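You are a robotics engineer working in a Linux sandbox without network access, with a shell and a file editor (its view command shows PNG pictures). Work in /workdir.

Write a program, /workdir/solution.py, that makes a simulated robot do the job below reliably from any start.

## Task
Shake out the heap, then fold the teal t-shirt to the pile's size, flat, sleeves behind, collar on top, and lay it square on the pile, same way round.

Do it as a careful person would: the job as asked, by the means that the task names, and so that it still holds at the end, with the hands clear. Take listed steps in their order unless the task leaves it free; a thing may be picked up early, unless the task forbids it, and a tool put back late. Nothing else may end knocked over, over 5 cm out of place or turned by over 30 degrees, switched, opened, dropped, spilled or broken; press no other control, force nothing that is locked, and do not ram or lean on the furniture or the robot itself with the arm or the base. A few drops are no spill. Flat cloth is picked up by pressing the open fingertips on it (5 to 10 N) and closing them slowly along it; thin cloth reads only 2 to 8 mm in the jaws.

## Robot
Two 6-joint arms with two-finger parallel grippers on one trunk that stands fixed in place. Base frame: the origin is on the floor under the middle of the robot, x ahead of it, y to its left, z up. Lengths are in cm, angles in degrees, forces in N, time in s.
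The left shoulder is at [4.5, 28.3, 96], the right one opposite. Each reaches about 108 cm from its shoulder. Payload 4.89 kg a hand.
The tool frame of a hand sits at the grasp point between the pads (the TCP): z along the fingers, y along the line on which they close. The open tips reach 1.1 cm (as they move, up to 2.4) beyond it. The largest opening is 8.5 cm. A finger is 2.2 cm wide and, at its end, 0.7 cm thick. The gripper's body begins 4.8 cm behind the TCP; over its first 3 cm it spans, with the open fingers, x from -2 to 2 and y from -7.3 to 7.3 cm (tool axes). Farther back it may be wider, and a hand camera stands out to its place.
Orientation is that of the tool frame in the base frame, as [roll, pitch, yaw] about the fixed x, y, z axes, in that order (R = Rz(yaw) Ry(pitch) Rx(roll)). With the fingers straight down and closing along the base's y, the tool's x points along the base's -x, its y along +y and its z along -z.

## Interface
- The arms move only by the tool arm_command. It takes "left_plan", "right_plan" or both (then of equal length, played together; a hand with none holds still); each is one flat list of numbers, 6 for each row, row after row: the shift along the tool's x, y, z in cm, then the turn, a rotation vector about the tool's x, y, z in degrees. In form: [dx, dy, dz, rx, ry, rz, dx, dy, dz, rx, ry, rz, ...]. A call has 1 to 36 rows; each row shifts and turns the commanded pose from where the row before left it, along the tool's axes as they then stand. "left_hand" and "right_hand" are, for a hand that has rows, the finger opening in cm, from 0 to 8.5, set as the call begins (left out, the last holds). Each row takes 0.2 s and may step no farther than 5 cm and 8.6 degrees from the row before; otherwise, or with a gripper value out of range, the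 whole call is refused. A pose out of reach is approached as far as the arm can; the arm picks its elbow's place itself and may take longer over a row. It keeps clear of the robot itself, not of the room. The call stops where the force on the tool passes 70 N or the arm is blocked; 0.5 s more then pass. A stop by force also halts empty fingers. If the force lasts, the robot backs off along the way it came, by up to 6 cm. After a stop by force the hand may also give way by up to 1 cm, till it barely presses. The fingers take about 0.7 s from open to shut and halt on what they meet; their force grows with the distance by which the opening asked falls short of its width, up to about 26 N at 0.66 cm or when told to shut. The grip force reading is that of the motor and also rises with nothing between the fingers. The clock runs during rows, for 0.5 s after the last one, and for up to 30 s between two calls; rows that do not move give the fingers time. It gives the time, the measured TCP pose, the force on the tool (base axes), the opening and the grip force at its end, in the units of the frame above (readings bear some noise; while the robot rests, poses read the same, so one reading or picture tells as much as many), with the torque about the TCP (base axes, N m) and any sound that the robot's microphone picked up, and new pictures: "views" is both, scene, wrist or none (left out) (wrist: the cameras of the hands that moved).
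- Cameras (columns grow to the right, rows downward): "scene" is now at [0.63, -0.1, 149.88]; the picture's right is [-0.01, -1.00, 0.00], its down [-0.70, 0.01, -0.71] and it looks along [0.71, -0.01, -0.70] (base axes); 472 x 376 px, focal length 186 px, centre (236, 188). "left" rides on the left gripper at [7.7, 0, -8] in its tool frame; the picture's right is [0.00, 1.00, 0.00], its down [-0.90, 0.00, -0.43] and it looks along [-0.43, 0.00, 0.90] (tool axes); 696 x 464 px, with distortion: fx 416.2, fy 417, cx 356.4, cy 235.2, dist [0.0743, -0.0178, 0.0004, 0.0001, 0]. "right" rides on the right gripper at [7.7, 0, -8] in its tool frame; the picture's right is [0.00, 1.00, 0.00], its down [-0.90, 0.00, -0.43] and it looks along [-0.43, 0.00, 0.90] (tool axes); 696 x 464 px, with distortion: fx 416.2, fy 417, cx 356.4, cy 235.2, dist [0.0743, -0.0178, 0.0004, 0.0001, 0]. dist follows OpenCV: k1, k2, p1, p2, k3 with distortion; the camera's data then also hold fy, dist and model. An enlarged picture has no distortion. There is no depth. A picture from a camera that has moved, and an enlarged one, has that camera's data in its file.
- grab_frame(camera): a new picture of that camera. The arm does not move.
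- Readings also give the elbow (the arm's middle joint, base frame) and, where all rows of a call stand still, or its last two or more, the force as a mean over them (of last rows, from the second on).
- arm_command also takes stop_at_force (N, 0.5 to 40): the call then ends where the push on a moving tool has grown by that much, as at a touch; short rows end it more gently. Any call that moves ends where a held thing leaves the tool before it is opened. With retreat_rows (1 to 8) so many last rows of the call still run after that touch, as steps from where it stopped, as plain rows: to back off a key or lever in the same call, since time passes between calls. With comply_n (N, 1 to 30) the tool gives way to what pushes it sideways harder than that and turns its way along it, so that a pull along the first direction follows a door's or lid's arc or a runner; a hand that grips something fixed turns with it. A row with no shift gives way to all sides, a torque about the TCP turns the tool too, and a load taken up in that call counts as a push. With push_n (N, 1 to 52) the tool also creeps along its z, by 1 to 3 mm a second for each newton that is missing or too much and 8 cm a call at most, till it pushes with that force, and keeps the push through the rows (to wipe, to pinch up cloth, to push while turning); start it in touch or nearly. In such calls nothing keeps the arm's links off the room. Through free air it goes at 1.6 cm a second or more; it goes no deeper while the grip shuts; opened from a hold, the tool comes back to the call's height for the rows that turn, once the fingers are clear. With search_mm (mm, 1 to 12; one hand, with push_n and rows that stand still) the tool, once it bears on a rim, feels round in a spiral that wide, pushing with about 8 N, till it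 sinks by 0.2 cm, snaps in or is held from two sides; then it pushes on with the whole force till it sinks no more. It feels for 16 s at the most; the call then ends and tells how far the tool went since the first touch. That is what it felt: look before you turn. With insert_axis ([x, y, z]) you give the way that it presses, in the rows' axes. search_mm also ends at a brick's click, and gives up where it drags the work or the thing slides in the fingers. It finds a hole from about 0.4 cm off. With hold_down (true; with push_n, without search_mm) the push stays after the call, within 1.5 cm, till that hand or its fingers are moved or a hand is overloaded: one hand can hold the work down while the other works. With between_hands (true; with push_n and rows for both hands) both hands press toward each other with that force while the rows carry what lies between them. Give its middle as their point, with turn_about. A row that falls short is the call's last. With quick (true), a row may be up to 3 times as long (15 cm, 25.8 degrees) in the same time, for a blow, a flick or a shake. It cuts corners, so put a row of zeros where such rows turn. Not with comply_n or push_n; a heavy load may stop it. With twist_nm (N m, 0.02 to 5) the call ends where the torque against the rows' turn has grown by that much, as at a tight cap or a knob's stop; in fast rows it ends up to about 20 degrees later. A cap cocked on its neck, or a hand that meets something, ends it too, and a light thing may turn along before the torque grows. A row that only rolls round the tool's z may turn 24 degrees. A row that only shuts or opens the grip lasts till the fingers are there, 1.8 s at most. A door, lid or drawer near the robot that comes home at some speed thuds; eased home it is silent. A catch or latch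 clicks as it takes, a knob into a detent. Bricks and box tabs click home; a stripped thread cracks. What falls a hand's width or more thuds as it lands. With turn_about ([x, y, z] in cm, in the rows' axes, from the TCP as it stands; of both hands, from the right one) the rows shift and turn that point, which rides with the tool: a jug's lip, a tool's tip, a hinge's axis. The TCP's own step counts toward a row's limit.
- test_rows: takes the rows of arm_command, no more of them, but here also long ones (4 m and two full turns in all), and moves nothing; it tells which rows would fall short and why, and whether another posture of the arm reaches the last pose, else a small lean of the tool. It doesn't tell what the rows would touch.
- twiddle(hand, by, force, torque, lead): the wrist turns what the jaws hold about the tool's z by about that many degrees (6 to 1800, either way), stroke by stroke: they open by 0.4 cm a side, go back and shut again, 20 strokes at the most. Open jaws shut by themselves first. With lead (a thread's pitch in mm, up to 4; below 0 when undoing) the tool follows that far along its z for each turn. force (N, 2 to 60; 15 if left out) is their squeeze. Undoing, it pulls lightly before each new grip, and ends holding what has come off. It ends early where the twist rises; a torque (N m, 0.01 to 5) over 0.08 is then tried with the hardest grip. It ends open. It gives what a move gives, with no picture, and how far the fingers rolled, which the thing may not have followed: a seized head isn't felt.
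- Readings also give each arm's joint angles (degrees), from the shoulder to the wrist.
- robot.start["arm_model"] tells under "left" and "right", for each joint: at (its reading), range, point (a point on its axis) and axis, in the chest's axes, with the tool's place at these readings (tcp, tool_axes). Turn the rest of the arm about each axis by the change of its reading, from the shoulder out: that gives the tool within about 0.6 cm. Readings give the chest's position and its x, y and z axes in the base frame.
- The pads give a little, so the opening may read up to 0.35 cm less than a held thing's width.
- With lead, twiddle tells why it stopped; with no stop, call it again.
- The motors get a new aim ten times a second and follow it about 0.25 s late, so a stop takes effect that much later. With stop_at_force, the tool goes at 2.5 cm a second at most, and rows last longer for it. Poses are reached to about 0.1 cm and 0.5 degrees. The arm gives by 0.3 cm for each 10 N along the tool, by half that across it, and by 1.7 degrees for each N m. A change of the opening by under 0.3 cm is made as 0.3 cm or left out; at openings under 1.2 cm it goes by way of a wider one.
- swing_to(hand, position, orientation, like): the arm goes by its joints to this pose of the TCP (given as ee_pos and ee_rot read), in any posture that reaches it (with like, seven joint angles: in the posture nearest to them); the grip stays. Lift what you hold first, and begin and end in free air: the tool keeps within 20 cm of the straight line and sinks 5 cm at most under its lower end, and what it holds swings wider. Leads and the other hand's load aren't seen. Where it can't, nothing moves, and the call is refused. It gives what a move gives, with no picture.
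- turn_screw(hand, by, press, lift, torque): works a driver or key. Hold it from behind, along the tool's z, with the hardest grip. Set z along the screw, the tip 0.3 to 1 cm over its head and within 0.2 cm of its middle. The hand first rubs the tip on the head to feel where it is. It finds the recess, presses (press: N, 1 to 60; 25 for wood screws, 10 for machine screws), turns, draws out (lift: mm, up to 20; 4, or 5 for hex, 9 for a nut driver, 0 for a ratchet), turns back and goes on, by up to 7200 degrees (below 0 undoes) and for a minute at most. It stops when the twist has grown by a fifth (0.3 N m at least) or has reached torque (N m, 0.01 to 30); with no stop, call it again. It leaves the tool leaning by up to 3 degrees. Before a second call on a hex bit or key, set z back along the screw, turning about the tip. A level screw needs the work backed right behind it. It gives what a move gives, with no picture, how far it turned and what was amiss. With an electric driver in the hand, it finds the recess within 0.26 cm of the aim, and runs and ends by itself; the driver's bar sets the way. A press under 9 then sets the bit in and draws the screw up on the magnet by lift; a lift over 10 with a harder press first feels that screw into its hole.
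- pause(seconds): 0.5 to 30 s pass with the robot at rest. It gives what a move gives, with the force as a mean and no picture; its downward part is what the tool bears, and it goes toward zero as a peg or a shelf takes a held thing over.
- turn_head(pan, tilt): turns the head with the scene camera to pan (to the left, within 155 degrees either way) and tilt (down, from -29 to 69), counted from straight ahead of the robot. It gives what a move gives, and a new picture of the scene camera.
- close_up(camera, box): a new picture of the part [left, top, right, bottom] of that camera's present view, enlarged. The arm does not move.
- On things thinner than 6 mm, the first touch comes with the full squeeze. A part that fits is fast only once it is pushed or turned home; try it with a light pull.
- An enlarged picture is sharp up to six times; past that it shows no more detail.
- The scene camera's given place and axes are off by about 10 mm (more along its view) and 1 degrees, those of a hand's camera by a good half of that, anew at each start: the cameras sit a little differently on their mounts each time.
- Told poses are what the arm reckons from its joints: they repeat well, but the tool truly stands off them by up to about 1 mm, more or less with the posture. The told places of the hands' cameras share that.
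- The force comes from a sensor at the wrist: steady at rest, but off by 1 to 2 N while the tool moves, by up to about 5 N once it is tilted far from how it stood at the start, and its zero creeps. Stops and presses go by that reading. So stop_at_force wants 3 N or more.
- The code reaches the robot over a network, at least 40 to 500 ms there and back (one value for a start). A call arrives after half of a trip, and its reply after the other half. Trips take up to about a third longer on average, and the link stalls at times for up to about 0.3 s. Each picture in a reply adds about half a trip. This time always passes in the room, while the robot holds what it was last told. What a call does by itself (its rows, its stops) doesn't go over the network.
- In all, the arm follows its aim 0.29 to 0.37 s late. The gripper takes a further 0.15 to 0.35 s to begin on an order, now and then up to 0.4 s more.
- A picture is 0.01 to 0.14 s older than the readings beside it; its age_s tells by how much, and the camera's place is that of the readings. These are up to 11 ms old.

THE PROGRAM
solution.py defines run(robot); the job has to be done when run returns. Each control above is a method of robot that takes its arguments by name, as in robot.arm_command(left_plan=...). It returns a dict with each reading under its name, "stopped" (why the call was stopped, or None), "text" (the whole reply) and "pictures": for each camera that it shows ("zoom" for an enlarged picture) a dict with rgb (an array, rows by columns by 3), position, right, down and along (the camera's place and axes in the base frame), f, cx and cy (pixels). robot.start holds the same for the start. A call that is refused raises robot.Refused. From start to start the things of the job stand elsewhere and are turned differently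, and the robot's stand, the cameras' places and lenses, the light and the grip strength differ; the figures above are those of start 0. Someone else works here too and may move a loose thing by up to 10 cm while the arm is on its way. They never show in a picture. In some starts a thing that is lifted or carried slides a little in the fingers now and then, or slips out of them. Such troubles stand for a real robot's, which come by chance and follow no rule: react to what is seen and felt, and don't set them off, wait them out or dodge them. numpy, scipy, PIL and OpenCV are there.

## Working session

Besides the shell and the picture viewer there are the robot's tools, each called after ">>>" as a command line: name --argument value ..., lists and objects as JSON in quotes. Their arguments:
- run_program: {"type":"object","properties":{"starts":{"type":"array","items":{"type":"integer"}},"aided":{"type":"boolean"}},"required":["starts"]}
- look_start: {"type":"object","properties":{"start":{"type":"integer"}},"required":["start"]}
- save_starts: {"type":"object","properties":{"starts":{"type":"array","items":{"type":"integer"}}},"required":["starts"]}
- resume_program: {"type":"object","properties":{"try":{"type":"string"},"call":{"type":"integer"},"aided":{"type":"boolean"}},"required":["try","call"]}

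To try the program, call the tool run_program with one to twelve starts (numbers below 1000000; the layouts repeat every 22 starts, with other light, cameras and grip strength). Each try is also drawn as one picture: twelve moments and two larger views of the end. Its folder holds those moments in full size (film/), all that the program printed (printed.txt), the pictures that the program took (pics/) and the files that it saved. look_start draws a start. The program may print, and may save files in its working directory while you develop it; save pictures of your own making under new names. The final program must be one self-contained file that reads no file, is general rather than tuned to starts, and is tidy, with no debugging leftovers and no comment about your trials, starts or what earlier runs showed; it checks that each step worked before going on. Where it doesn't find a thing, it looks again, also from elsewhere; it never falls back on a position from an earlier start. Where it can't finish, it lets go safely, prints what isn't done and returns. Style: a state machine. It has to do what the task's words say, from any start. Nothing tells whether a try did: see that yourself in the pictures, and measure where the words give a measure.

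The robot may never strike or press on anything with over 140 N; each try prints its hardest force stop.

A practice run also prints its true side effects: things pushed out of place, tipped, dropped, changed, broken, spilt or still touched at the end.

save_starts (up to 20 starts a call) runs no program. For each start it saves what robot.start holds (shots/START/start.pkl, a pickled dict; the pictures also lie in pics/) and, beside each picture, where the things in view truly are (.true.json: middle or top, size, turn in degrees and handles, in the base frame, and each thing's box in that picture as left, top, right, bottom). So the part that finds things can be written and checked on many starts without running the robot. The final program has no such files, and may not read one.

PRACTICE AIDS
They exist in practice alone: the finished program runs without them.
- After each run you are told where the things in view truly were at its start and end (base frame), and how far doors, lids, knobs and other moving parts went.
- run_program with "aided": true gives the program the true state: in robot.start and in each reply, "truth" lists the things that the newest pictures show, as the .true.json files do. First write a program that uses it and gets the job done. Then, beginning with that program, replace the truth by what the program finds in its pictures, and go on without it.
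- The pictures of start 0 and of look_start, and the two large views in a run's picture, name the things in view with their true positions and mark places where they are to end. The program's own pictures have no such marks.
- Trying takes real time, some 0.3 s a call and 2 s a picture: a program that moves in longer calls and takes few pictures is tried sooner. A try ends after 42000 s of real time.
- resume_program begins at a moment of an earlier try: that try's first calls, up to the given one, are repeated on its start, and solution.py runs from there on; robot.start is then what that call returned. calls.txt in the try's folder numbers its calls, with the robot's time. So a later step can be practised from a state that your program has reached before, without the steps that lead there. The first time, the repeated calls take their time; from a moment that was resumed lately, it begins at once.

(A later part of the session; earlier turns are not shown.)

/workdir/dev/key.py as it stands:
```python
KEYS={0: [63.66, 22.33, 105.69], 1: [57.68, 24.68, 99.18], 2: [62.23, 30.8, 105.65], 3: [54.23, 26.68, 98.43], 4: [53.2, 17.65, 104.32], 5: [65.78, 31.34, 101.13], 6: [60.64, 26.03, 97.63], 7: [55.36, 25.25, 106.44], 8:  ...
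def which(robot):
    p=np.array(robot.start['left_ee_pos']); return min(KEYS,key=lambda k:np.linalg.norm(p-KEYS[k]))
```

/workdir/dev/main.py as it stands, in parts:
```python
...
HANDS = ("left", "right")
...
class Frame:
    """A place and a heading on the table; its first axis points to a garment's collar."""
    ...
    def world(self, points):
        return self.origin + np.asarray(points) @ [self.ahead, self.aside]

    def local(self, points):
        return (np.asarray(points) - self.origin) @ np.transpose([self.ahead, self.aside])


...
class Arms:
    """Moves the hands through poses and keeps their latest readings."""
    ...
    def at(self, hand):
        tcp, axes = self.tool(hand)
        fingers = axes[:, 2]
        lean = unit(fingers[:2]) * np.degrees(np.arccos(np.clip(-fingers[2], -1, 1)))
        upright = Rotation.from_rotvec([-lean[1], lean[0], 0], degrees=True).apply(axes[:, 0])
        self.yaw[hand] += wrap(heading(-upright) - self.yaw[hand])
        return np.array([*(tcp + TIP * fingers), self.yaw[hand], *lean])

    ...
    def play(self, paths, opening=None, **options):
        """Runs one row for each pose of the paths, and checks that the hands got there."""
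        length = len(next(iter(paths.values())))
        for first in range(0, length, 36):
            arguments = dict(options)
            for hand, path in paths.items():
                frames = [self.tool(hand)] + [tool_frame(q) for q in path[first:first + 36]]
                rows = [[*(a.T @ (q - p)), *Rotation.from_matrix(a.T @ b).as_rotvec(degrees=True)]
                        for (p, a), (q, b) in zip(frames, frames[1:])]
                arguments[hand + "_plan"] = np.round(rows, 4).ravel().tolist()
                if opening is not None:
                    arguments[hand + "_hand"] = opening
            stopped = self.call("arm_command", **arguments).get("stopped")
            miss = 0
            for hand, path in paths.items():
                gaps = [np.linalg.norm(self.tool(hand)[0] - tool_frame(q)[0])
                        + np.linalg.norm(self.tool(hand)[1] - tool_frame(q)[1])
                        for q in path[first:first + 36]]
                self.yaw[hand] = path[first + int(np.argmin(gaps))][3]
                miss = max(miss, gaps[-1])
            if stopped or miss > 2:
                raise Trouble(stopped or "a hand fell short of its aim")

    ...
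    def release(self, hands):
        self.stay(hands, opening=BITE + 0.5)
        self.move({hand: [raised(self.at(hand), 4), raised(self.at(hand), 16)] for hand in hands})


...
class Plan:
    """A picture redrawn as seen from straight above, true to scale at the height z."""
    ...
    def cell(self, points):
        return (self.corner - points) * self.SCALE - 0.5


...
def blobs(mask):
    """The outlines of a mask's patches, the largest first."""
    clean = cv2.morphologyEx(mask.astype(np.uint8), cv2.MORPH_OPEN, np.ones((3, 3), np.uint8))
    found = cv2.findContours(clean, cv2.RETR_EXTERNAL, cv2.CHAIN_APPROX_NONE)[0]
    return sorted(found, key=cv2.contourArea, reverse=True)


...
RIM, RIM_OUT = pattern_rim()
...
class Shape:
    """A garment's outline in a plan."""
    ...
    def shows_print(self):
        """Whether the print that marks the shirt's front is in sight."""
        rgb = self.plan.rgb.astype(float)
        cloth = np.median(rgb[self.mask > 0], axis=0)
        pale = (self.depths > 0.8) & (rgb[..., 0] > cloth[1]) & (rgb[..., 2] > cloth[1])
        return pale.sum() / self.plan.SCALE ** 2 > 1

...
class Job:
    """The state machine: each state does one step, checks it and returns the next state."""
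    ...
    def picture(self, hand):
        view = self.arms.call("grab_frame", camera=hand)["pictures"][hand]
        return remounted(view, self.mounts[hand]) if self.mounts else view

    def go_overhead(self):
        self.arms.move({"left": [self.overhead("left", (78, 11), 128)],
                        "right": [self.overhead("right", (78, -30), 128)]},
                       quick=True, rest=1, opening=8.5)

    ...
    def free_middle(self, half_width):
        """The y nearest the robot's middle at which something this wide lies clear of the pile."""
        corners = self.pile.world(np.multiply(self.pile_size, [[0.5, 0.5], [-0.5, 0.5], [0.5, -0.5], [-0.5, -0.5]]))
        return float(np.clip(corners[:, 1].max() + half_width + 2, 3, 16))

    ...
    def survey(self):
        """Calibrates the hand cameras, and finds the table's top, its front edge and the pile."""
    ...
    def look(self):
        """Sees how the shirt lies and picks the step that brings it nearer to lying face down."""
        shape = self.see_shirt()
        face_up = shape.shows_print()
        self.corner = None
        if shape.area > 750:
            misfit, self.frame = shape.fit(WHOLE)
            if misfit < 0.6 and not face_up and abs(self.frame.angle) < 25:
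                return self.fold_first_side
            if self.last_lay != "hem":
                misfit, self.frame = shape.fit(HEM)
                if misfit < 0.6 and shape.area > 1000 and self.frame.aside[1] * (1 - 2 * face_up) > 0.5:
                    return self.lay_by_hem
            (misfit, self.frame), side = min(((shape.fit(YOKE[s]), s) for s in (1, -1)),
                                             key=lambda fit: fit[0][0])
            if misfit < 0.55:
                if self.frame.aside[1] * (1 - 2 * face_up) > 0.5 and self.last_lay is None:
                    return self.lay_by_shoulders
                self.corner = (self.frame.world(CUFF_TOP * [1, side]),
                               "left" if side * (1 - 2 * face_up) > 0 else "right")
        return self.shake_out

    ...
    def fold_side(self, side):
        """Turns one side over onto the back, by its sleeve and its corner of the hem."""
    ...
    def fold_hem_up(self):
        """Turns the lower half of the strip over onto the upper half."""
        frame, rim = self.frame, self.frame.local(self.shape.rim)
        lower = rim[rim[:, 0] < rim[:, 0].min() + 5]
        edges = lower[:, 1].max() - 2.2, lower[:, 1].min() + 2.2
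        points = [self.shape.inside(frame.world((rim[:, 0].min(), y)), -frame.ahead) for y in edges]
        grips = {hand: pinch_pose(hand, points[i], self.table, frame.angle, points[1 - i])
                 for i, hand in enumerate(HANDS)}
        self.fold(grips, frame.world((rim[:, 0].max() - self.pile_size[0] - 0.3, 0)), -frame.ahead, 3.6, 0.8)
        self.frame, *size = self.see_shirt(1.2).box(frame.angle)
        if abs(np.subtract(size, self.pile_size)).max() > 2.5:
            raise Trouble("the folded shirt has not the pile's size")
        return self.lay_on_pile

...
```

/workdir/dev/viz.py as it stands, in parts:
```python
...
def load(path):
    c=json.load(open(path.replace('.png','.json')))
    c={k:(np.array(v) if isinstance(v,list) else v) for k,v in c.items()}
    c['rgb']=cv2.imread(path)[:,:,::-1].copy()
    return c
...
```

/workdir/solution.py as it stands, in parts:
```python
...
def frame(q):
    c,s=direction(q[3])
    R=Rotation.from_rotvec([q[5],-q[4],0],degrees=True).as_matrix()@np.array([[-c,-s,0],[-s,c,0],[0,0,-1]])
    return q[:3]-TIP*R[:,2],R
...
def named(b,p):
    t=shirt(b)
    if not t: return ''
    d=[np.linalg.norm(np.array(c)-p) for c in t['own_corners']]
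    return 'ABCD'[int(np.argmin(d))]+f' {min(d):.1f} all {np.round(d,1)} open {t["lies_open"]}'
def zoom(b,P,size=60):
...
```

View /workdir/pics/m.png

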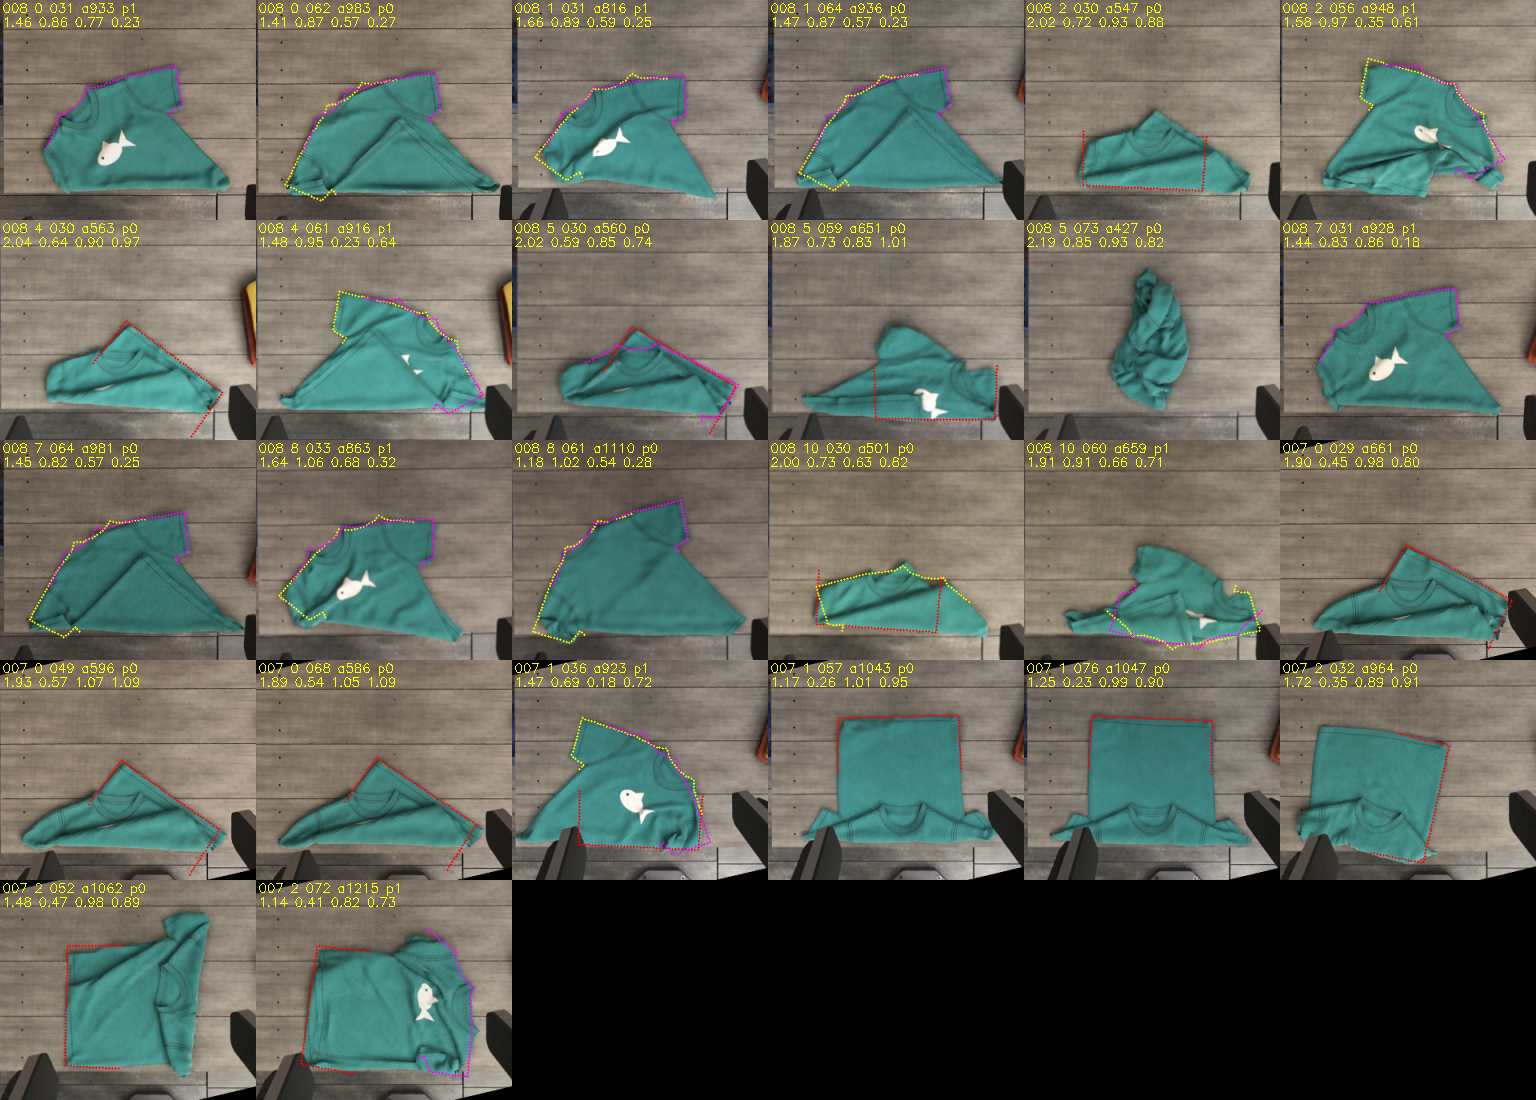

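```bash
cd /workdir && sed -i 's/if misfit < 0.55:/if misfit < 0.45:/' dev/main.py && cat > dev/hooks.py <<'E'


# ================= development hooks
import time, json, traceback
_log=open('log.txt','a')
def log(*a): print(*a,file=_log,flush=True)
np.set_printoptions(precision=1,suppress=True,linewidth=200)
def _truth(last,word='teal'):
    for t in last.get('truth',[]) or []:
        if word in t['name']: return t
_call=Arms.call
_N=[0]
def _logged(self,name,**k):
    t=time.time(); o=_call(self,name,**k); _N[0]+=1
    if name=='arm_command':
        y=dict(self.yaw)
        log(f"[{_N[0]}] t={o.get('t')} real={time.time()-t:.0f}",*[f"{h[0]}:{self.at(h)} w{o.get(h+'_width')} f{o.get(h+'_ft_force')}" for h in HANDS if h+'_plan' in k],o.get('stopped') or '')
        self.yaw=y
        if 'short' in o['text']: log('   TEXT',o['text'][:400].replace('\n',' | '))
    else:
        t=_truth(o) or {}
        log(f"[{_N[0]}] {name} {k}",{a:t.get(a) for a in ('own_corners','neck','lies_open','top_z')} if t else '')
    return o
Arms.call=_logged
_K=[0]
def snap(job,tag,part=None):
    S=job.shape; im=S.plan.rgb.copy(); _K[0]+=1
    if part is not None and job.frame is not None:
        for q in S.plan.cell(job.frame.world(RIM[part])): im[int(np.clip(q[0],0,419)),int(np.clip(q[1],0,559))]=255
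    cv2.imwrite(f'plan_{_K[0]:02d}_{tag}.png',im[...,::-1])
_see=Job.see_shirt
def _see2(self,*a):
    S=_see(self,*a); snap(self,_STATE[0]); log('SEE area',round(S.area),'print',S.shows_print()); return S
Job.see_shirt=_see2
_fit=Shape.fit
def _fit2(self,part):
    m,f=_fit(self,part); log('FIT',part.sum(),round(m,2),f.origin,round(f.angle,1)); return m,f
Shape.fit=_fit2
_STATE=['']
def _wrap(name):
    f=getattr(Job,name)
    def g(self):
        _STATE[0]=name; log('=====',name)
        try: return f(self)
        except Trouble as e: log('TROUBLE',e); raise
        except Exception: log(traceback.format_exc()); raise
        finally:
            if self.pile and name in('survey','lay_on_pile'): log('PILE',self.table,self.front,self.pile.origin,round(self.pile.angle,1),np.array(self.pile_size),round(self.pile_top,2),_truth(self.arms.last,'folded'))
            if self.shape and self.frame and name.startswith(('fold','insp')):
                L=self.frame.local(self.shape.rim); log('BOX',self.frame.origin,round(self.frame.angle,1),L.min(0),L.max(0))
    g.__name__=name; setattr(Job,name,g)
for _n in 'survey look shake_out lay_by_shoulders lay_by_hem fold_first_side fold_second_side fold_hem_up lay_on_pile inspect let_go'.split(): _wrap(_n)
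E
cat > dev/dry.py <<'E'
def fake(job,poly,frame):
    plan=Plan(job.v,73); m=np.zeros(plan.rgb.shape[:2],np.uint8)
    cv2.fillPoly(m,[np.int32(plan.cell(frame.world(poly))[:,::-1])],1); job.shape=Shape(plan,blobs(m)[0]); job.frame=frame; return job.shape
def run(robot):
    job=Job(robot); job.survey(); job.v=dict(job.picture('right'),position=np.array([78,11,141.]))
    job.table+=12.5; job.pile_top+=12.5
    Arms.check_hold=lambda s,h:None
    Arms.stay=lambda s,*a,**k:None
    Arms.shake=lambda s,*a,**k:None
    yc=job.free_middle(25); yd=job.free_middle(20); log('yc',yc,yd)
    F=Frame((103.5,yc),0)
    strip=np.array([(0,9.2),(-42,7.8),(-42,-7.8),(0,-9.2)]); packet=np.array([(0,9.2),(-22,8.5),(-22,-8.5),(0,-9.2)])
    def side(s): job.fold_side(s)
    Job.see_shirt=lambda s,*a:(s.go_overhead(),fake(s,packet,F))[1]
    _sp=Job.see_pile; Job.see_pile=lambda s:None
    for name,poly,fr,fn in (('shL',RIM,Frame((80,yd+14.5),41),job.lay_by_shoulders),('shR',RIM,Frame((80,yd-14.5),-41),job.lay_by_shoulders),
        ('hem',RIM,F,job.lay_by_hem),('s1',RIM,F,lambda:side(-1)),('s2',RIM,F,lambda:side(1)),('x',strip,F,job.fold_hem_up),('pile',packet,F,job.lay_on_pile)):
        log('#####',name); job.go_overhead(); fake(job,poly,fr)
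        try: fn()
        except Trouble as e: log('TROUBLE',e,job.arms.last['text'][:600].replace('\n',' | ')); job.arms.release(HANDS)
E
cat > dev/mk.sh <<'E'
#!/bin/bash
cd /workdir; cat dev/main.py dev/hooks.py dev/key.py "$@" > solution.py; python3 -m py_compile solution.py; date
E
dev/mk.sh dev/dry.py
```

```text
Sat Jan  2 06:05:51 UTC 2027
```

>>> run_program --starts '[3,21,9]' --aided true

```text
start 3: the program crashed; ended at 10 s after 12 calls; force stops 0; side effects: none; picture: runs/010_start3/film.png
truly, at the start (base frame, cm): small teal t-shirt middle [73.5, 2.5, 76.2], its own corners (two of the hem, then the upper outer ends) [[67.4, 2.1, 73.1], [70.9, 1.5, 73.2], [76.9, -6.7, 73.1], [68.4, 10.0, 73.1]], the middle of its top edge [83.2, 0.7, 73.2], 21% lying open; folded small t-shirt middle [77.6, -40.1, 76.1], turned -88.0 degrees; folded small t-shirt middle [77.4, -39.7, 74.0], turned -91.0 degrees
truly, at the end (base frame, cm): small teal t-shirt middle [73.5, 2.5, 76.2], its own corners (two of the hem, then the upper outer ends) [[67.4, 2.1, 73.1], [70.9, 1.5, 73.2], [76.9, -6.7, 73.1], [68.4, 10.0, 73.1]], the middle of its top edge [83.2, 0.7, 73.2], 21% lying open
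Traceback (most recent call last):
  File "solution.py", line 864, in run
    job=Job(robot); job.survey(); job.v=dict(job.picture('right'),position=np.array([78,11,141.]))
                    ~~~~~~~~~~^^
  File "solution.py", line 848, in g
    try: return f(self)
                ~^^^^^^
  File "solution.py", line 561, in survey
    self.see_pile()
    ~~~~~~~~~~~~~^^
  File "solution.py", line 520, in see_pile
    self.arms.move({"right": [self.overhead("right", rough.middle, self.table + 34)]},
    ~~~~~~~~~~~~~~^^^^^^^^^^^^^^^^^^^^^^^^^^^^^^^^^^^^^^^^^^^^^^^^^^^^^^^^^^^^^^^^^^^^
  File "solution.py", line 211, in move
    self.play({hand: path[1:] + path[-1:] * rest for hand, path in paths.items()},
    ~~~~~~~~~^^^^^^^^^^^^^^^^^^^^^^^^^^^^^^^^^^^^^^^^^^^^^^^^^^^^^^^^^^^^^^^^^^^^^
  File "solution.py", line 187, in play
    raise Trouble(stopped or "a hand fell short of its aim")
<run_path>.Trouble: a hand fell short of its aim

start 21: the program crashed; ended at 76 s after 36 calls; force stops 0; side effects: none; picture: runs/010_start21/film.png
truly, at the start (base frame, cm): small teal t-shirt middle [73.5, 2.5, 76.2], its own corners (two of the hem, then the upper outer ends) [[67.4, 2.1, 73.1], [70.9, 1.5, 73.2], [76.9, -6.7, 73.1], [68.4, 10.0, 73.1]], the middle of its top edge [83.2, 0.7, 73.2], 21% lying open; folded small t-shirt middle [89.2, -25.5, 76.1], turned -102.0 degrees; folded small t-shirt middle [89.0, -25.4, 74.0], turned -105.0 degrees
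truly, at the end (base frame, cm): small teal t-shirt middle [73.5, 2.5, 76.2], its own corners (two of the hem, then the upper outer ends) [[67.4, 2.1, 73.1], [70.9, 1.5, 73.2], [76.9, -6.7, 73.1], [68.4, 10.0, 73.1]], the middle of its top edge [83.2, 0.7, 73.2], 21% lying open; folded small t-shirt middle [89.2, -25.5, 76.1], turned -102.0 degrees; folded small t-shirt middle [89.0, -25.4, 74.0], turned -105.0 degrees
                                                 ~~~~^^^^
  File "solution.py", line 872, in side
    def side(s): job.fold_side(s)
                 ~~~~~~~~~~~~~^^^
  File "solution.py", line 719, in fold_side
    self.fold({far: pinch_pose(far, cuff, self.table, heading(out), hem),
    ~~~~~~~~~^^^^^^^^^^^^^^^^^^^^^^^^^^^^^^^^^^^^^^^^^^^^^^^^^^^^^^^^^^^^
               OTHER[far]: pinch_pose(OTHER[far], hem, self.table, heading(out), cuff)},
               ^^^^^^^^^^^^^^^^^^^^^^^^^^^^^^^^^^^^^^^^^^^^^^^^^^^^^^^^^^^^^^^^^^^^^^^^^
              top, out, 3.2, 0.3)
              ^^^^^^^^^^^^^^^^^^^
  File "solution.py", line 701, in fold
    self.arms.carry(ways, step=2.5)
    ~~~~~~~~~~~~~~~^^^^^^^^^^^^^^^^
  File "solution.py", line 227, in carry
    self.move(ways, **options)
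    ~~~~~~~~~^^^^^^^^^^^^^^^^^
  File "solution.py", line 211, in move
    self.play({hand: path[1:] + path[-1:] * rest for hand, path in paths.items()},
    ~~~~~~~~~^^^^^^^^^^^^^^^^^^^^^^^^^^^^^^^^^^^^^^^^^^^^^^^^^^^^^^^^^^^^^^^^^^^^^
              opening, quick=quick)
              ^^^^^^^^^^^^^^^^^^^^^
  File "solution.py", line 187, in play
    raise Trouble(stopped or "a hand fell short of its aim")
<run_path>.Trouble: a hand fell short of its aim

During handling of the above exception, another exception occurred:

Traceback (most recent call last):
  File "solution.py", line 879, in run
    except Trouble as e: log('TROUBLE',e,job.arms.last['text'][:600].replace('\n',' | ')); job.arms.release(HANDS)
                                                                                           ~~~~~~~~~~~~~~~~^^^^^^^
  File "solution.py", line 245, in release
    self.move({hand: [raised(self.at(hand), 4), raised(self.at(hand), 16)] for hand in hands})
    ~~~~~~~~~^^^^^^^^^^^^^^^^^^^^^^^^^^^^^^^^^^^^^^^^^^^^^^^^^^^^^^^^^^^^^^^^^^^^^^^^^^^^^^^^^
  File "solution.py", line 211, in move
    self.play({hand: path[1:] + path[-1:] * rest for hand, path in paths.items()},
    ~~~~~~~~~^^^^^^^^^^^^^^^^^^^^^^^^^^^^^^^^^^^^^^^^^^^^^^^^^^^^^^^^^^^^^^^^^^^^^
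  File "solution.py", line 187, in play
    raise Trouble(stopped or "a hand fell short of its aim")
<run_path>.Trouble: a hand fell short of its aim

start 9: the program crashed; ended at 72 s after 37 calls; force stops 0; side effects: none; picture: runs/010_start9/film.png
truly, at the start (base frame, cm): small teal t-shirt middle [73.5, 2.5, 76.2], its own corners (two of the hem, then the upper outer ends) [[67.4, 2.1, 73.1], [70.9, 1.5, 73.2], [76.9, -6.7, 73.1], [68.4, 10.0, 73.1]], the middle of its top edge [83.2, 0.7, 73.2], 21% lying open; folded small t-shirt middle [86.0, -31.2, 76.1], turned -79.0 degrees; folded small t-shirt middle [86.0, -30.3, 74.0], turned -82.0 degrees
truly, at the end (base frame, cm): small teal t-shirt middle [73.5, 2.5, 76.2], its own corners (two of the hem, then the upper outer ends) [[67.4, 2.1, 73.1], [70.9, 1.5, 73.2], [76.9, -6.7, 73.1], [68.4, 10.0, 73.1]], the middle of its top edge [83.2, 0.7, 73.2], 21% lying open; folded small t-shirt middle [86.0, -31.2, 76.1], turned -79.0 degrees; folded small t-shirt middle [86.0, -30.3, 74.0], turned -82.0 degrees
ob.fold_side(s)
                 ~~~~~~~~~~~~~^^^
  File "solution.py", line 719, in fold_side
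    self.fold({far: pinch_pose(far, cuff, self.table, heading(out), hem),
    ~~~~~~~~~^^^^^^^^^^^^^^^^^^^^^^^^^^^^^^^^^^^^^^^^^^^^^^^^^^^^^^^^^^^^
               OTHER[far]: pinch_pose(OTHER[far], hem, self.table, heading(out), cuff)},
               ^^^^^^^^^^^^^^^^^^^^^^^^^^^^^^^^^^^^^^^^^^^^^^^^^^^^^^^^^^^^^^^^^^^^^^^^^
              top, out, 3.2, 0.3)
              ^^^^^^^^^^^^^^^^^^^
  File "solution.py", line 702, in fold
    self.arms.release(HANDS)
    ~~~~~~~~~~~~~~~~~^^^^^^^
  File "solution.py", line 245, in release
    self.move({hand: [raised(self.at(hand), 4), raised(self.at(hand), 16)] for hand in hands})
    ~~~~~~~~~^^^^^^^^^^^^^^^^^^^^^^^^^^^^^^^^^^^^^^^^^^^^^^^^^^^^^^^^^^^^^^^^^^^^^^^^^^^^^^^^^
  File "solution.py", line 211, in move
    self.play({hand: path[1:] + path[-1:] * rest for hand, path in paths.items()},
    ~~~~~~~~~^^^^^^^^^^^^^^^^^^^^^^^^^^^^^^^^^^^^^^^^^^^^^^^^^^^^^^^^^^^^^^^^^^^^^
              opening, quick=quick)
              ^^^^^^^^^^^^^^^^^^^^^
  File "solution.py", line 187, in play
    raise Trouble(stopped or "a hand fell short of its aim")
<run_path>.Trouble: a hand fell short of its aim

During handling of the above exception, another exception occurred:

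Traceback (most recent call last):
  File "solution.py", line 879, in run
    except Trouble as e: log('TROUBLE',e,job.arms.last['text'][:600].replace('\n',' | ')); job.arms.release(HANDS)
                                                                                           ~~~~~~~~~~~~~~~~^^^^^^^
  File "solution.py", line 245, in release
    self.move({hand: [raised(self.at(hand), 4), raised(self.at(hand), 16)] for hand in hands})
    ~~~~~~~~~^^^^^^^^^^^^^^^^^^^^^^^^^^^^^^^^^^^^^^^^^^^^^^^^^^^^^^^^^^^^^^^^^^^^^^^^^^^^^^^^^
  File "solution.py", line 211, in move
    self.play({hand: path[1:] + path[-1:] * rest for hand, path in paths.items()},
    ~~~~~~~~~^^^^^^^^^^^^^^^^^^^^^^^^^^^^^^^^^^^^^^^^^^^^^^^^^^^^^^^^^^^^^^^^^^^^^
  File "solution.py", line 187, in play
    raise Trouble(stopped or "a hand fell short of its aim")
<run_path>.Trouble: a hand fell short of its aim
```

```bash
cd /workdir && for k in 3 21 9; do echo == $k; grep -v "grab_frame" runs/010_start$k/log.txt | cut -c1-420 | tail -$([ $k = 21 ] && echo 60 || echo 12); done
```

```text
== 3
===== survey
[1] t=1.7 real=1 l:[ 65.9  22.1 116.   -0.1  -0.1   0. ] w8.53 f[0.4, -0.2, -0.4] r:[ 66.  -26.  116.   -0.2   0.1  -0.1] w8.53 f[-0.4, -0.1, -0.4] 
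[4] t=3.8 real=1 l:[ 78.   26.  116.  -90.1  -0.   -0.1] w8.53 f[0.3, 0.9, -0.3] r:[ 78.  -29.9 116.   90.5  -0.1  -0.1] w8.53 f[0.0, 0.2, -0.2] 
[7] t=5.9 real=1 l:[  75.7   11.   128.  -171.8   24.7    3.6] w8.53 f[1.2, -0.5, 0.1] r:[ 75.7 -30.  127.9 171.6  24.6  -3.4] w8.53 f[-0.5, 0.4, -0.3] 
[10] t=9.2 real=1 r:[ 75.7 -30.  128.1 172.2  24.7  -3.7] w8.53 f[-0.5, 0.6, 0.1] 
[12] t=10.4 real=1 r:[ 75.5 -34.2 118.9 171.1  24.6  -3.6] w8.53 f[-0.5, 0.6, 0.1] 
   TEXT t: 10.4 | left_ee_pos: [74.72, 10.8, 130.18] | left_ee_rot: [-180.0, -25.0, 8.2] | left_ft_force: [0.9, 0.1, 0.1] | left_wrist_torque: [-0.03, 0.14, 0.01] | left_width: 8.53 | left_finger_force: 0.1 | left_joint angles: [17.6, 28.4, 0.0, 39.4, 90.5, 100.6, -156.3] | left_elbow: [25.09, 35.2, 133.4] | right_ee_pos: [74.51, -34.05, 121.11] | right_ee_rot: [-179.8, -24.9, -8.9] | right_ft_force: [-0.5, 0.6, 0.1]
TROUBLE a hand fell short of its aim
== 21
===== survey
[1] t=1.9 real=1 l:[ 66.   22.  116.   -0.    0.1  -0.1] w8.52 f[0.2, 0.1, 0.1] r:[ 66.  -26.  116.    0.    0.1  -0. ] w8.52 f[-0.1, 0.1, -0.9] 
[4] t=5.0 real=1 l:[ 78.   26.  116.  -89.9  -0.1   0.1] w8.52 f[-0.1, -0.2, -0.1] r:[ 78.  -30.  115.9  89.9  -0.1   0.1] w8.52 f[-0.2, 0.1, -0.1] 
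[7] t=8.1 real=1 l:[  75.7   10.9  128.  -172.    24.8    3.6] w8.52 f[-1.9, 0.4, -0.6] r:[ 75.7 -30.  128.  172.   24.7  -3.5] w8.52 f[0.8, 0.1, -0.3] 
[10] t=12.0 real=1 r:[ 75.7 -30.  128.  171.9  24.7  -3.4] w8.52 f[0.5, 0.2, -0.2] 
[12] t=14.5 real=1 r:[ 86.6 -25.3 107.2 171.9  24.7  -3.4] w8.52 f[0.6, 0.3, 0.2] 
PILE 73.1775700578313 59.947890041232014 [ 89.  -25.4] -11.7 [21.8 17.9] 76.95 {'name': 'folded small t-shirt', 'centre': [89.2, -25.5, 76.1], 'size': [18.9, 22.9, 2.1], 'yaw': -102.0, 'tilt': 0, 'foot_top_z': [75.1, 77.2]}
yc 12.628093815613356 7.628093815613356
##### shL
[15] t=17.4 real=1 l:[  75.7   11.   128.  -171.9   24.8    3.5] w8.52 f[-1.7, 0.7, 0.1] r:[ 75.6 -30.  127.9 172.   24.9  -4. ] w8.52 f[0.9, 0.4, -0.1] 
===== lay_by_shoulders
[16] t=20.0 real=1 l:[ 67.1  27.8 101.7 -24.2  -0.2  -0.1] w2.96 f[0.2, -0.3, 0.1] r:[ 83.6   8.7 101.8  96.5   5.5  17.5] w2.96 f[-0.4, 0.3, -0.1] 
[17] t=21.8 real=1 l:[ 67.1  27.7  86.5 -24.3  -0.2  -0.1] w2.96 f[0.0, -0.1, 0.6] r:[83.9  8.5 86.6 95.7 -1.1 14. ] w2.96 f[-0.4, 0.2, -0.4] 
[18] t=25.2 real=2 l:[ 73.9  25.3 128.8 -65.1   6.   -0.1] w2.96 f[-0.3, 0.0, -0.1] r:[ 74.1  -0.3 128.7  55.   19.3   8.1] w2.96 f[0.1, 0.2, -1.1] 
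[19] t=31.0 real=3 l:[ 96.6  25.6  87.1 -65.    4.2  -0.1] w2.96 f[-0.1, 0.5, 0.1] r:[96.5 -0.5 87.  54.8 20.2  5.9] w2.96 f[0.0, -0.1, 0.2] 
[20] t=32.8 real=1 l:[ 96.7  25.6 103.  -65.1  14.   -0.2] w2.96 f[-1.4, 0.3, -0.3] r:[ 96.6  -0.5 103.   54.8  28.8   8.4] w2.96 f[0.8, 0.2, -0.8] 
##### shR
[21] t=35.3 real=1 l:[  75.6   11.   128.1 -171.9   24.9    3.3] w8.52 f[-1.2, 0.5, -0.5] r:[ 75.7 -30.1 127.9 172.2  24.8  -3.4] w8.52 f[0.6, 0.0, 0.4] 
===== lay_by_shoulders
[22] t=37.9 real=1 l:[  83.8    6.7  101.6 -106.     0.9    0. ] w3.0 f[-0.6, 0.4, 0.3] r:[ 67.1 -12.2 101.8  23.8  -0.1   0.2] w2.96 f[0.4, -0.3, -0.3] 
[23] t=39.7 real=1 l:[  83.8    6.6   86.6 -106.     0.1   -0.3] w3.0 f[-0.2, 0.3, -0.4] r:[ 67.  -12.4  86.4  23.9  -0.2   0.2] w2.96 f[-0.1, 0.0, 0.1] 
[24] t=43.3 real=2 l:[ 74.1  25.4 128.7 -64.8   5.9  -0.2] w3.0 f[-0.2, 0.2, -0.9] r:[ 73.8   0.  128.8  65.6  19.8   7.5] w2.96 f[0.3, 0.6, -0.8] 
[25] t=49.1 real=3 l:[ 96.5  25.5  87.1 -64.6   4.   -0.3] w3.0 f[-0.4, -0.2, -0.1] r:[96.4 -0.1 87.  65.5 20.   6.4] w2.96 f[0.1, 0.0, 0.3] 
[26] t=50.9 real=1 l:[ 96.6  25.5 103.  -64.7  14.   -0.4] w3.0 f[-0.5, 0.0, -1.2] r:[ 96.4  -0.1 102.9  65.6  28.5   9.1] w2.96 f[0.3, -0.1, 0.0] 
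##### hem
[27] t=53.2 real=1 l:[  75.6   10.9  128.1 -171.8   24.7    3.3] w8.52 f[-1.0, -0.3, -0.9] r:[ 75.6 -29.9 128.1 171.8  24.9  -3.5] w8.52 f[0.8, 0.4, 0.1] 
===== lay_by_hem
[28] t=56.3 real=1 l:[ 63.6  25.5 101.7 -89.9   0.2   0.3] w3.0 f[-0.1, -0.3, 0.0] r:[ 63.5  -0.3 101.5  90.2   0.   -0.1] w3.04 f[0.0, -0.1, -0.5] 
[29] t=59.0 real=1 l:[ 63.5  25.4  86.5 -89.9   0.   -0.1] w3.0 f[-0.4, -0.1, 0.1] r:[63.5 -0.1 86.5 89.7  0.1 -0.1] w3.04 f[0.4, -0.2, 0.5] 
[30] t=62.4 real=2 l:[ 74.   25.7 133.1 -89.8  12.9  -0.5] w3.0 f[-0.3, -0.4, -0.6] r:[ 74.1  -0.3 133.1  90.3  24.6  10.1] w3.04 f[0.8, 0.2, -0.3] 
TROUBLE the right hand cannot reach [107.  -0. 126.]
TROUBLE the right hand cannot reach [107.  -0. 126.] t: 62.4 | left_ee_pos: [73.48, 25.7, 135.43] | left_ee_rot: [167.1, 0.5, 90.1] | left_ft_force: [-0.3, -0.4, -0.6] | left_wrist_torque: [0.05, -0.06, 0.01] | left_width: 3.0 | left_finger_force: 0.1 | left_joint angles: [2.5, 32.1, 0.0, 18.7, 63.7, 90.1, -87.4] | left_elbow: [28.49, 40.29, 132.0] | right_ee_pos: [73.15, -0.7, 135.23] | right_ee_rot: [-155.1, 9.7, -
[31] t=64.2 real=1 l:[ 74.   25.7 149.1 -90.   38.6  -2.1] w3.0 f[-2.1, -0.6, -1.0] r:[ 74.1  -0.3 149.1  90.3  48.1  19. ] w3.04 f[0.9, 0.0, 0.3] 
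##### s1
[32] t=66.6 real=1 l:[  75.8   11.1  128.  -172.1   25.3    3.6] w8.52 f[-2.2, -0.2, -0.4] r:[ 75.7 -29.9 127.9 171.9  24.8  -3.2] w8.48 f[0.8, -0.4, 0.0] 
[33] t=69.4 real=1 l:[ 63.8  -0.4 101.7  -1.6  -0.3   0. ] w3.0 f[-0.1, 0.1, 0.2] r:[ 90.3  -8.3 101.6 177.8  10.8   2. ] w2.96 f[-0.1, -0.2, -0.1] 
[34] t=71.2 real=1 l:[63.9 -0.4 86.5 -2.2  0.   0.2] w3.0 f[0.4, 0.5, 0.1] r:[ 90.3  -8.2  86.5 178.2   1.9   0. ] w2.96 f[0.3, 0.1, -0.1] 
[35] t=74.3 real=2 l:[64.3  5.7 88.7 -1.7  0.1 -0.4] w3.0 f[-0.1, -0.4, 0.0] r:[ 90.9   9.5  91.9 178.1  20.8   7.9] w2.96 f[0.1, -0.1, 0.5] 
   TEXT t: 74.3 | left_ee_pos: [64.25, 5.71, 91.09] | left_ee_rot: [-179.6, 0.1, 178.3] | left_ft_force: [-0.1, -0.4, 0.0] | left_wrist_torque: [0.05, -0.04, 0.01] | left_width: 3.0 | left_finger_force: 0.0 | left_joint angles: [20.6, 31.1, 0.0, 84.8, 116.2, 89.7, 18.9] | left_elbow: [26.29, 33.61, 132.41] | right_ee_pos: [90.03, 9.15, 94.16] | right_ee_rot: [-171.0, -20.4, -3.5] | right_ft_force: [0.1, -0.1, 0.5] | 
TROUBLE a hand fell short of its aim t: 74.3 | left_ee_pos: [64.25, 5.71, 91.09] | left_ee_rot: [-179.6, 0.1, 178.3] | left_ft_force: [-0.1, -0.4, 0.0] | left_wrist_torque: [0.05, -0.04, 0.01] | left_width: 3.0 | left_finger_force: 0.0 | left_joint angles: [20.6, 31.1, 0.0, 84.8, 116.2, 89.7, 18.9] | left_elbow: [26.29, 33.61, 132.41] | right_ee_pos: [90.03, 9.15, 94.16] | right_ee_rot: [-171.0, -20.4, -3.5] | right_
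[36] t=75.5 real=1 l:[64.2  5.7 90.2 -1.7  0.1 -0.3] w3.0 f[-0.3, -0.2, -0.2] r:[ 90.9   9.4  92.6 178.2  21.3   8. ] w2.96 f[0.0, 0.0, -0.2] 
   TEXT t: 75.5 | left_ee_pos: [64.2, 5.73, 92.58] | left_ee_rot: [-179.7, 0.1, 178.3] | left_ft_force: [-0.3, -0.2, -0.2] | left_wrist_torque: [0.03, -0.04, -0.01] | left_width: 3.0 | left_finger_force: 0.0 | left_joint angles: [20.6, 30.2, 0.0, 83.9, 114.3, 89.7, 18.9] | left_elbow: [25.8, 33.8, 132.7] | left hand out of reach, approached as far as the arm can: row 1 (row 1: the arm would meet the other arm; short 
== 9
TROUBLE the right hand cannot reach [108.  -6. 126.] t: 57.7 | left_ee_pos: [73.54, 19.9, 135.19] | left_ee_rot: [165.4, 2.1, 90.0] | left_ft_force: [-0.7, 0.6, 0.3] | left_wrist_torque: [-0.08, -0.11, -0.01] | left_width: 2.97 | left_finger_force: 0.1 | left_joint angles: [7.2, 33.5, 0.0, 17.6, 65.8, 89.8, -82.6] | left_elbow: [29.19, 38.38, 131.39] | right_ee_pos: [73.07, -6.41, 135.19] | right_ee_rot: [-159.0, 6.4
[31] t=59.4 real=1 l:[ 74.   19.8 148.9 -89.9  40.6  -5.2] w2.97 f[-0.8, 0.6, 0.9] r:[ 73.8  -6.2 149.1  90.1  44.6  14.4] w3.04 f[-1.9, -0.1, 1.6] 
##### s1
[32] t=62.2 real=1 l:[  75.7   11.   128.  -172.    24.5    3.2] w8.51 f[-0.3, 1.2, 0.0] r:[ 75.7 -30.  127.9 171.8  24.9  -3.5] w8.51 f[-1.5, -0.3, 1.0] 
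[33] t=64.9 real=1 l:[ 64.   -6.1 101.4  -1.9   0.3   0.2] w2.99 f[-0.4, 0.4, 0.1] r:[ 90.4 -13.9 101.5 178.1   6.9   1.4] w3.04 f[-0.7, -0.4, 0.5] 
[34] t=66.5 real=1 l:[64.  -6.1 86.3 -1.9 -0.  -0.2] w2.99 f[-0.4, 0.1, 0.7] r:[ 90.4 -14.1  86.2 178.1  -0.1  -0.3] w3.04 f[0.5, 0.0, 0.2] 
[35] t=70.2 real=2 l:[64.2  0.9 87.3 -1.9  0.   0.3] w2.99 f[-0.2, 0.1, 0.5] r:[ 91.    7.   87.3 178.1  16.6   6.6] w3.04 f[-0.7, -1.0, 0.8] 
[36] t=71.2 real=1 l:[64.2  0.8 87.9 -1.9  0.   0.3] w2.99 f[-0.8, 0.8, 0.4] r:[ 91.    6.9  90.  178.   17.3   7.2] w3.04 f[-0.9, -0.6, 0.7] 
   TEXT t: 71.2 | left_ee_pos: [64.18, 0.81, 90.31] | left_ee_rot: [179.7, 0.0, 178.1] | left_ft_force: [-0.8, 0.8, 0.4] | left_wrist_torque: [-0.1, -0.15, -0.01] | left_width: 2.99 | left_finger_force: 0.0 | left_joint angles: [24.5, 35.0, 0.0, 79.5, 114.4, 90.3, 22.6] | left_elbow: [27.89, 31.2, 130.78] | left hand out of reach, approached as far as the arm can: row 1 (row 1: the arm would meet the other arm; short
TROUBLE a hand fell short of its aim t: 71.2 | left_ee_pos: [64.18, 0.81, 90.31] | left_ee_rot: [179.7, 0.0, 178.1] | left_ft_force: [-0.8, 0.8, 0.4] | left_wrist_torque: [-0.1, -0.15, -0.01] | left_width: 2.99 | left_finger_force: 0.0 | left_joint angles: [24.5, 35.0, 0.0, 79.5, 114.4, 90.3, 22.6] | left_elbow: [27.89, 31.2, 130.78] | left hand out of reach, approached as far as the arm can: row 1 (row 1: the arm wo
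[37] t=72.2 real=1 l:[64.2  0.9 89.2 -1.9  0.   0.3] w2.99 f[-0.8, 0.0, 0.4] r:[ 91.    6.9  90.3 178.   17.3   7.2] w3.04 f[-1.4, -0.8, 0.0] 
   TEXT t: 72.2 | left_ee_pos: [64.16, 0.84, 91.58] | left_ee_rot: [179.7, 0.0, 178.1] | left_ft_force: [-0.8, 0.0, 0.4] | left_wrist_torque: [-0.01, -0.14, 0.02] | left_width: 2.99 | left_finger_force: 0.1 | left_joint angles: [24.5, 34.3, 0.0, 78.7, 112.9, 90.3, 22.6] | left_elbow: [27.5, 31.4, 131.11] | left hand out of reach, approached as far as the arm can: row 1 (row 1: the arm would meet the other arm; short 
```

```bash
cd /workdir && tail -3 runs/010_start3/calls.txt | cut -c1-900; tail -2 runs/010_start21/calls.txt | cut -c1-700; python3 - <<'E'
import pickle,json
s=pickle.load(open('shots/0/start.pkl','rb')); print(json.dumps(s['arm_model'],default=str)[:2500])
E
ls runs/010_start21/film; grep PILE runs/010_start9/log.txt
```

```text
10 9.2 s arm_command
11 9.3 s grab_frame
12 10.4 s arm_command
35 74.3 s arm_command
36 75.5 s arm_command
{"left": {"at": [6.11, 14.8, 0.0, 85.76, 100.6, 90.03, 6.07], "range": [[-170.0, 170.0], [-95.0, 112.0], [0.0, 0.0], [2.0, 164.0], [-66.0, 273.0], [-170.0, 170.0], [-175.0, 175.0]], "point": [[6.0, 42.0, 0.0], [4.53, 28.28, 0.0], [4.53, 28.28, 0.0], [16.72, 40.15, 41.09], [55.04, 36.04, 33.9], [53.69, 23.42, 33.9], [63.64, 22.36, 23.91]], "axis": [[0.0, 0.0, -1.0], [0.1065, 0.9943, 0.0], [0.0, 0.0, 0.0], [0.1065, 0.9943, 0.0], [-0.1065, -0.9943, 0.0], [0.9943, -0.1065, 0.0006], [-0.0006, -0.0004, 1.0]], "slides": [false, false, false, false, false, false, false], "tcp": [63.65, 22.36, 9.7], "tool_axes": [[-1.0, 0.0007, -0.0006], [0.0007, 1.0, 0.0004], [0.0006, 0.0004, -1.0]]}, "right": {"at": [2.48, 3.51, 0.0, 97.27, 100.8, 90.01, 2.5], "range": [[-170.0, 170.0], [-95.0, 112.0], [0.0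, 0.0], [2.0, 164.0], [-66.0, 273.0], [-170.0, 170.0], [-175.0, 175.0]], "point": [[6.0, -42.0, 0.0], [5.4, -28.21, 0.0], [5.4, -28.21, 0.0], [8.57, -41.19, 42.42], [47.04, -39.52, 35.08], [46.49, -26.83, 35.08], [56.49, -26.4, 25.09]], "axis": [[0.0, 0.0, 1.0], [-0.0433, 0.9991, 0.0], [0.0, 0.0, 0.0], [-0.0433, 0.9991, 0.0], [0.0433, -0.9991, 0.0], [-0.9991, -0.0433, -0.0002], [0.0003, -0.0001, -1.0]], "slides": [false, false, false, false, false, false, false], "tcp": [56.49, -26.4, 10.88], "tool_axes": [[-1.0, 0.0004, -0.0003], [0.0004, 1.0, -0.0001], [0.0003, -0.0001, -1.0]]}}
00_0s.png
01_5s.png
02_12s.png
03_25s.png
04_31s.png
05_38s.png
06_43s.png
07_49s.png
08_56s.png
09_69s.png
10_76s.png
11_76s.png
PILE 72.94659560064738 60.40458607649408 [ 85.9 -31.1] 11.5 [21.9 18. ] 77.06 {'name': 'folded small t-shirt', 'centre': [86.0, -31.2, 76.1], 'size': [18.9, 22.9, 2.1], 'yaw': -79.0, 'tilt': 0, 'foot_top_z': [75.1, 77.2]}
```

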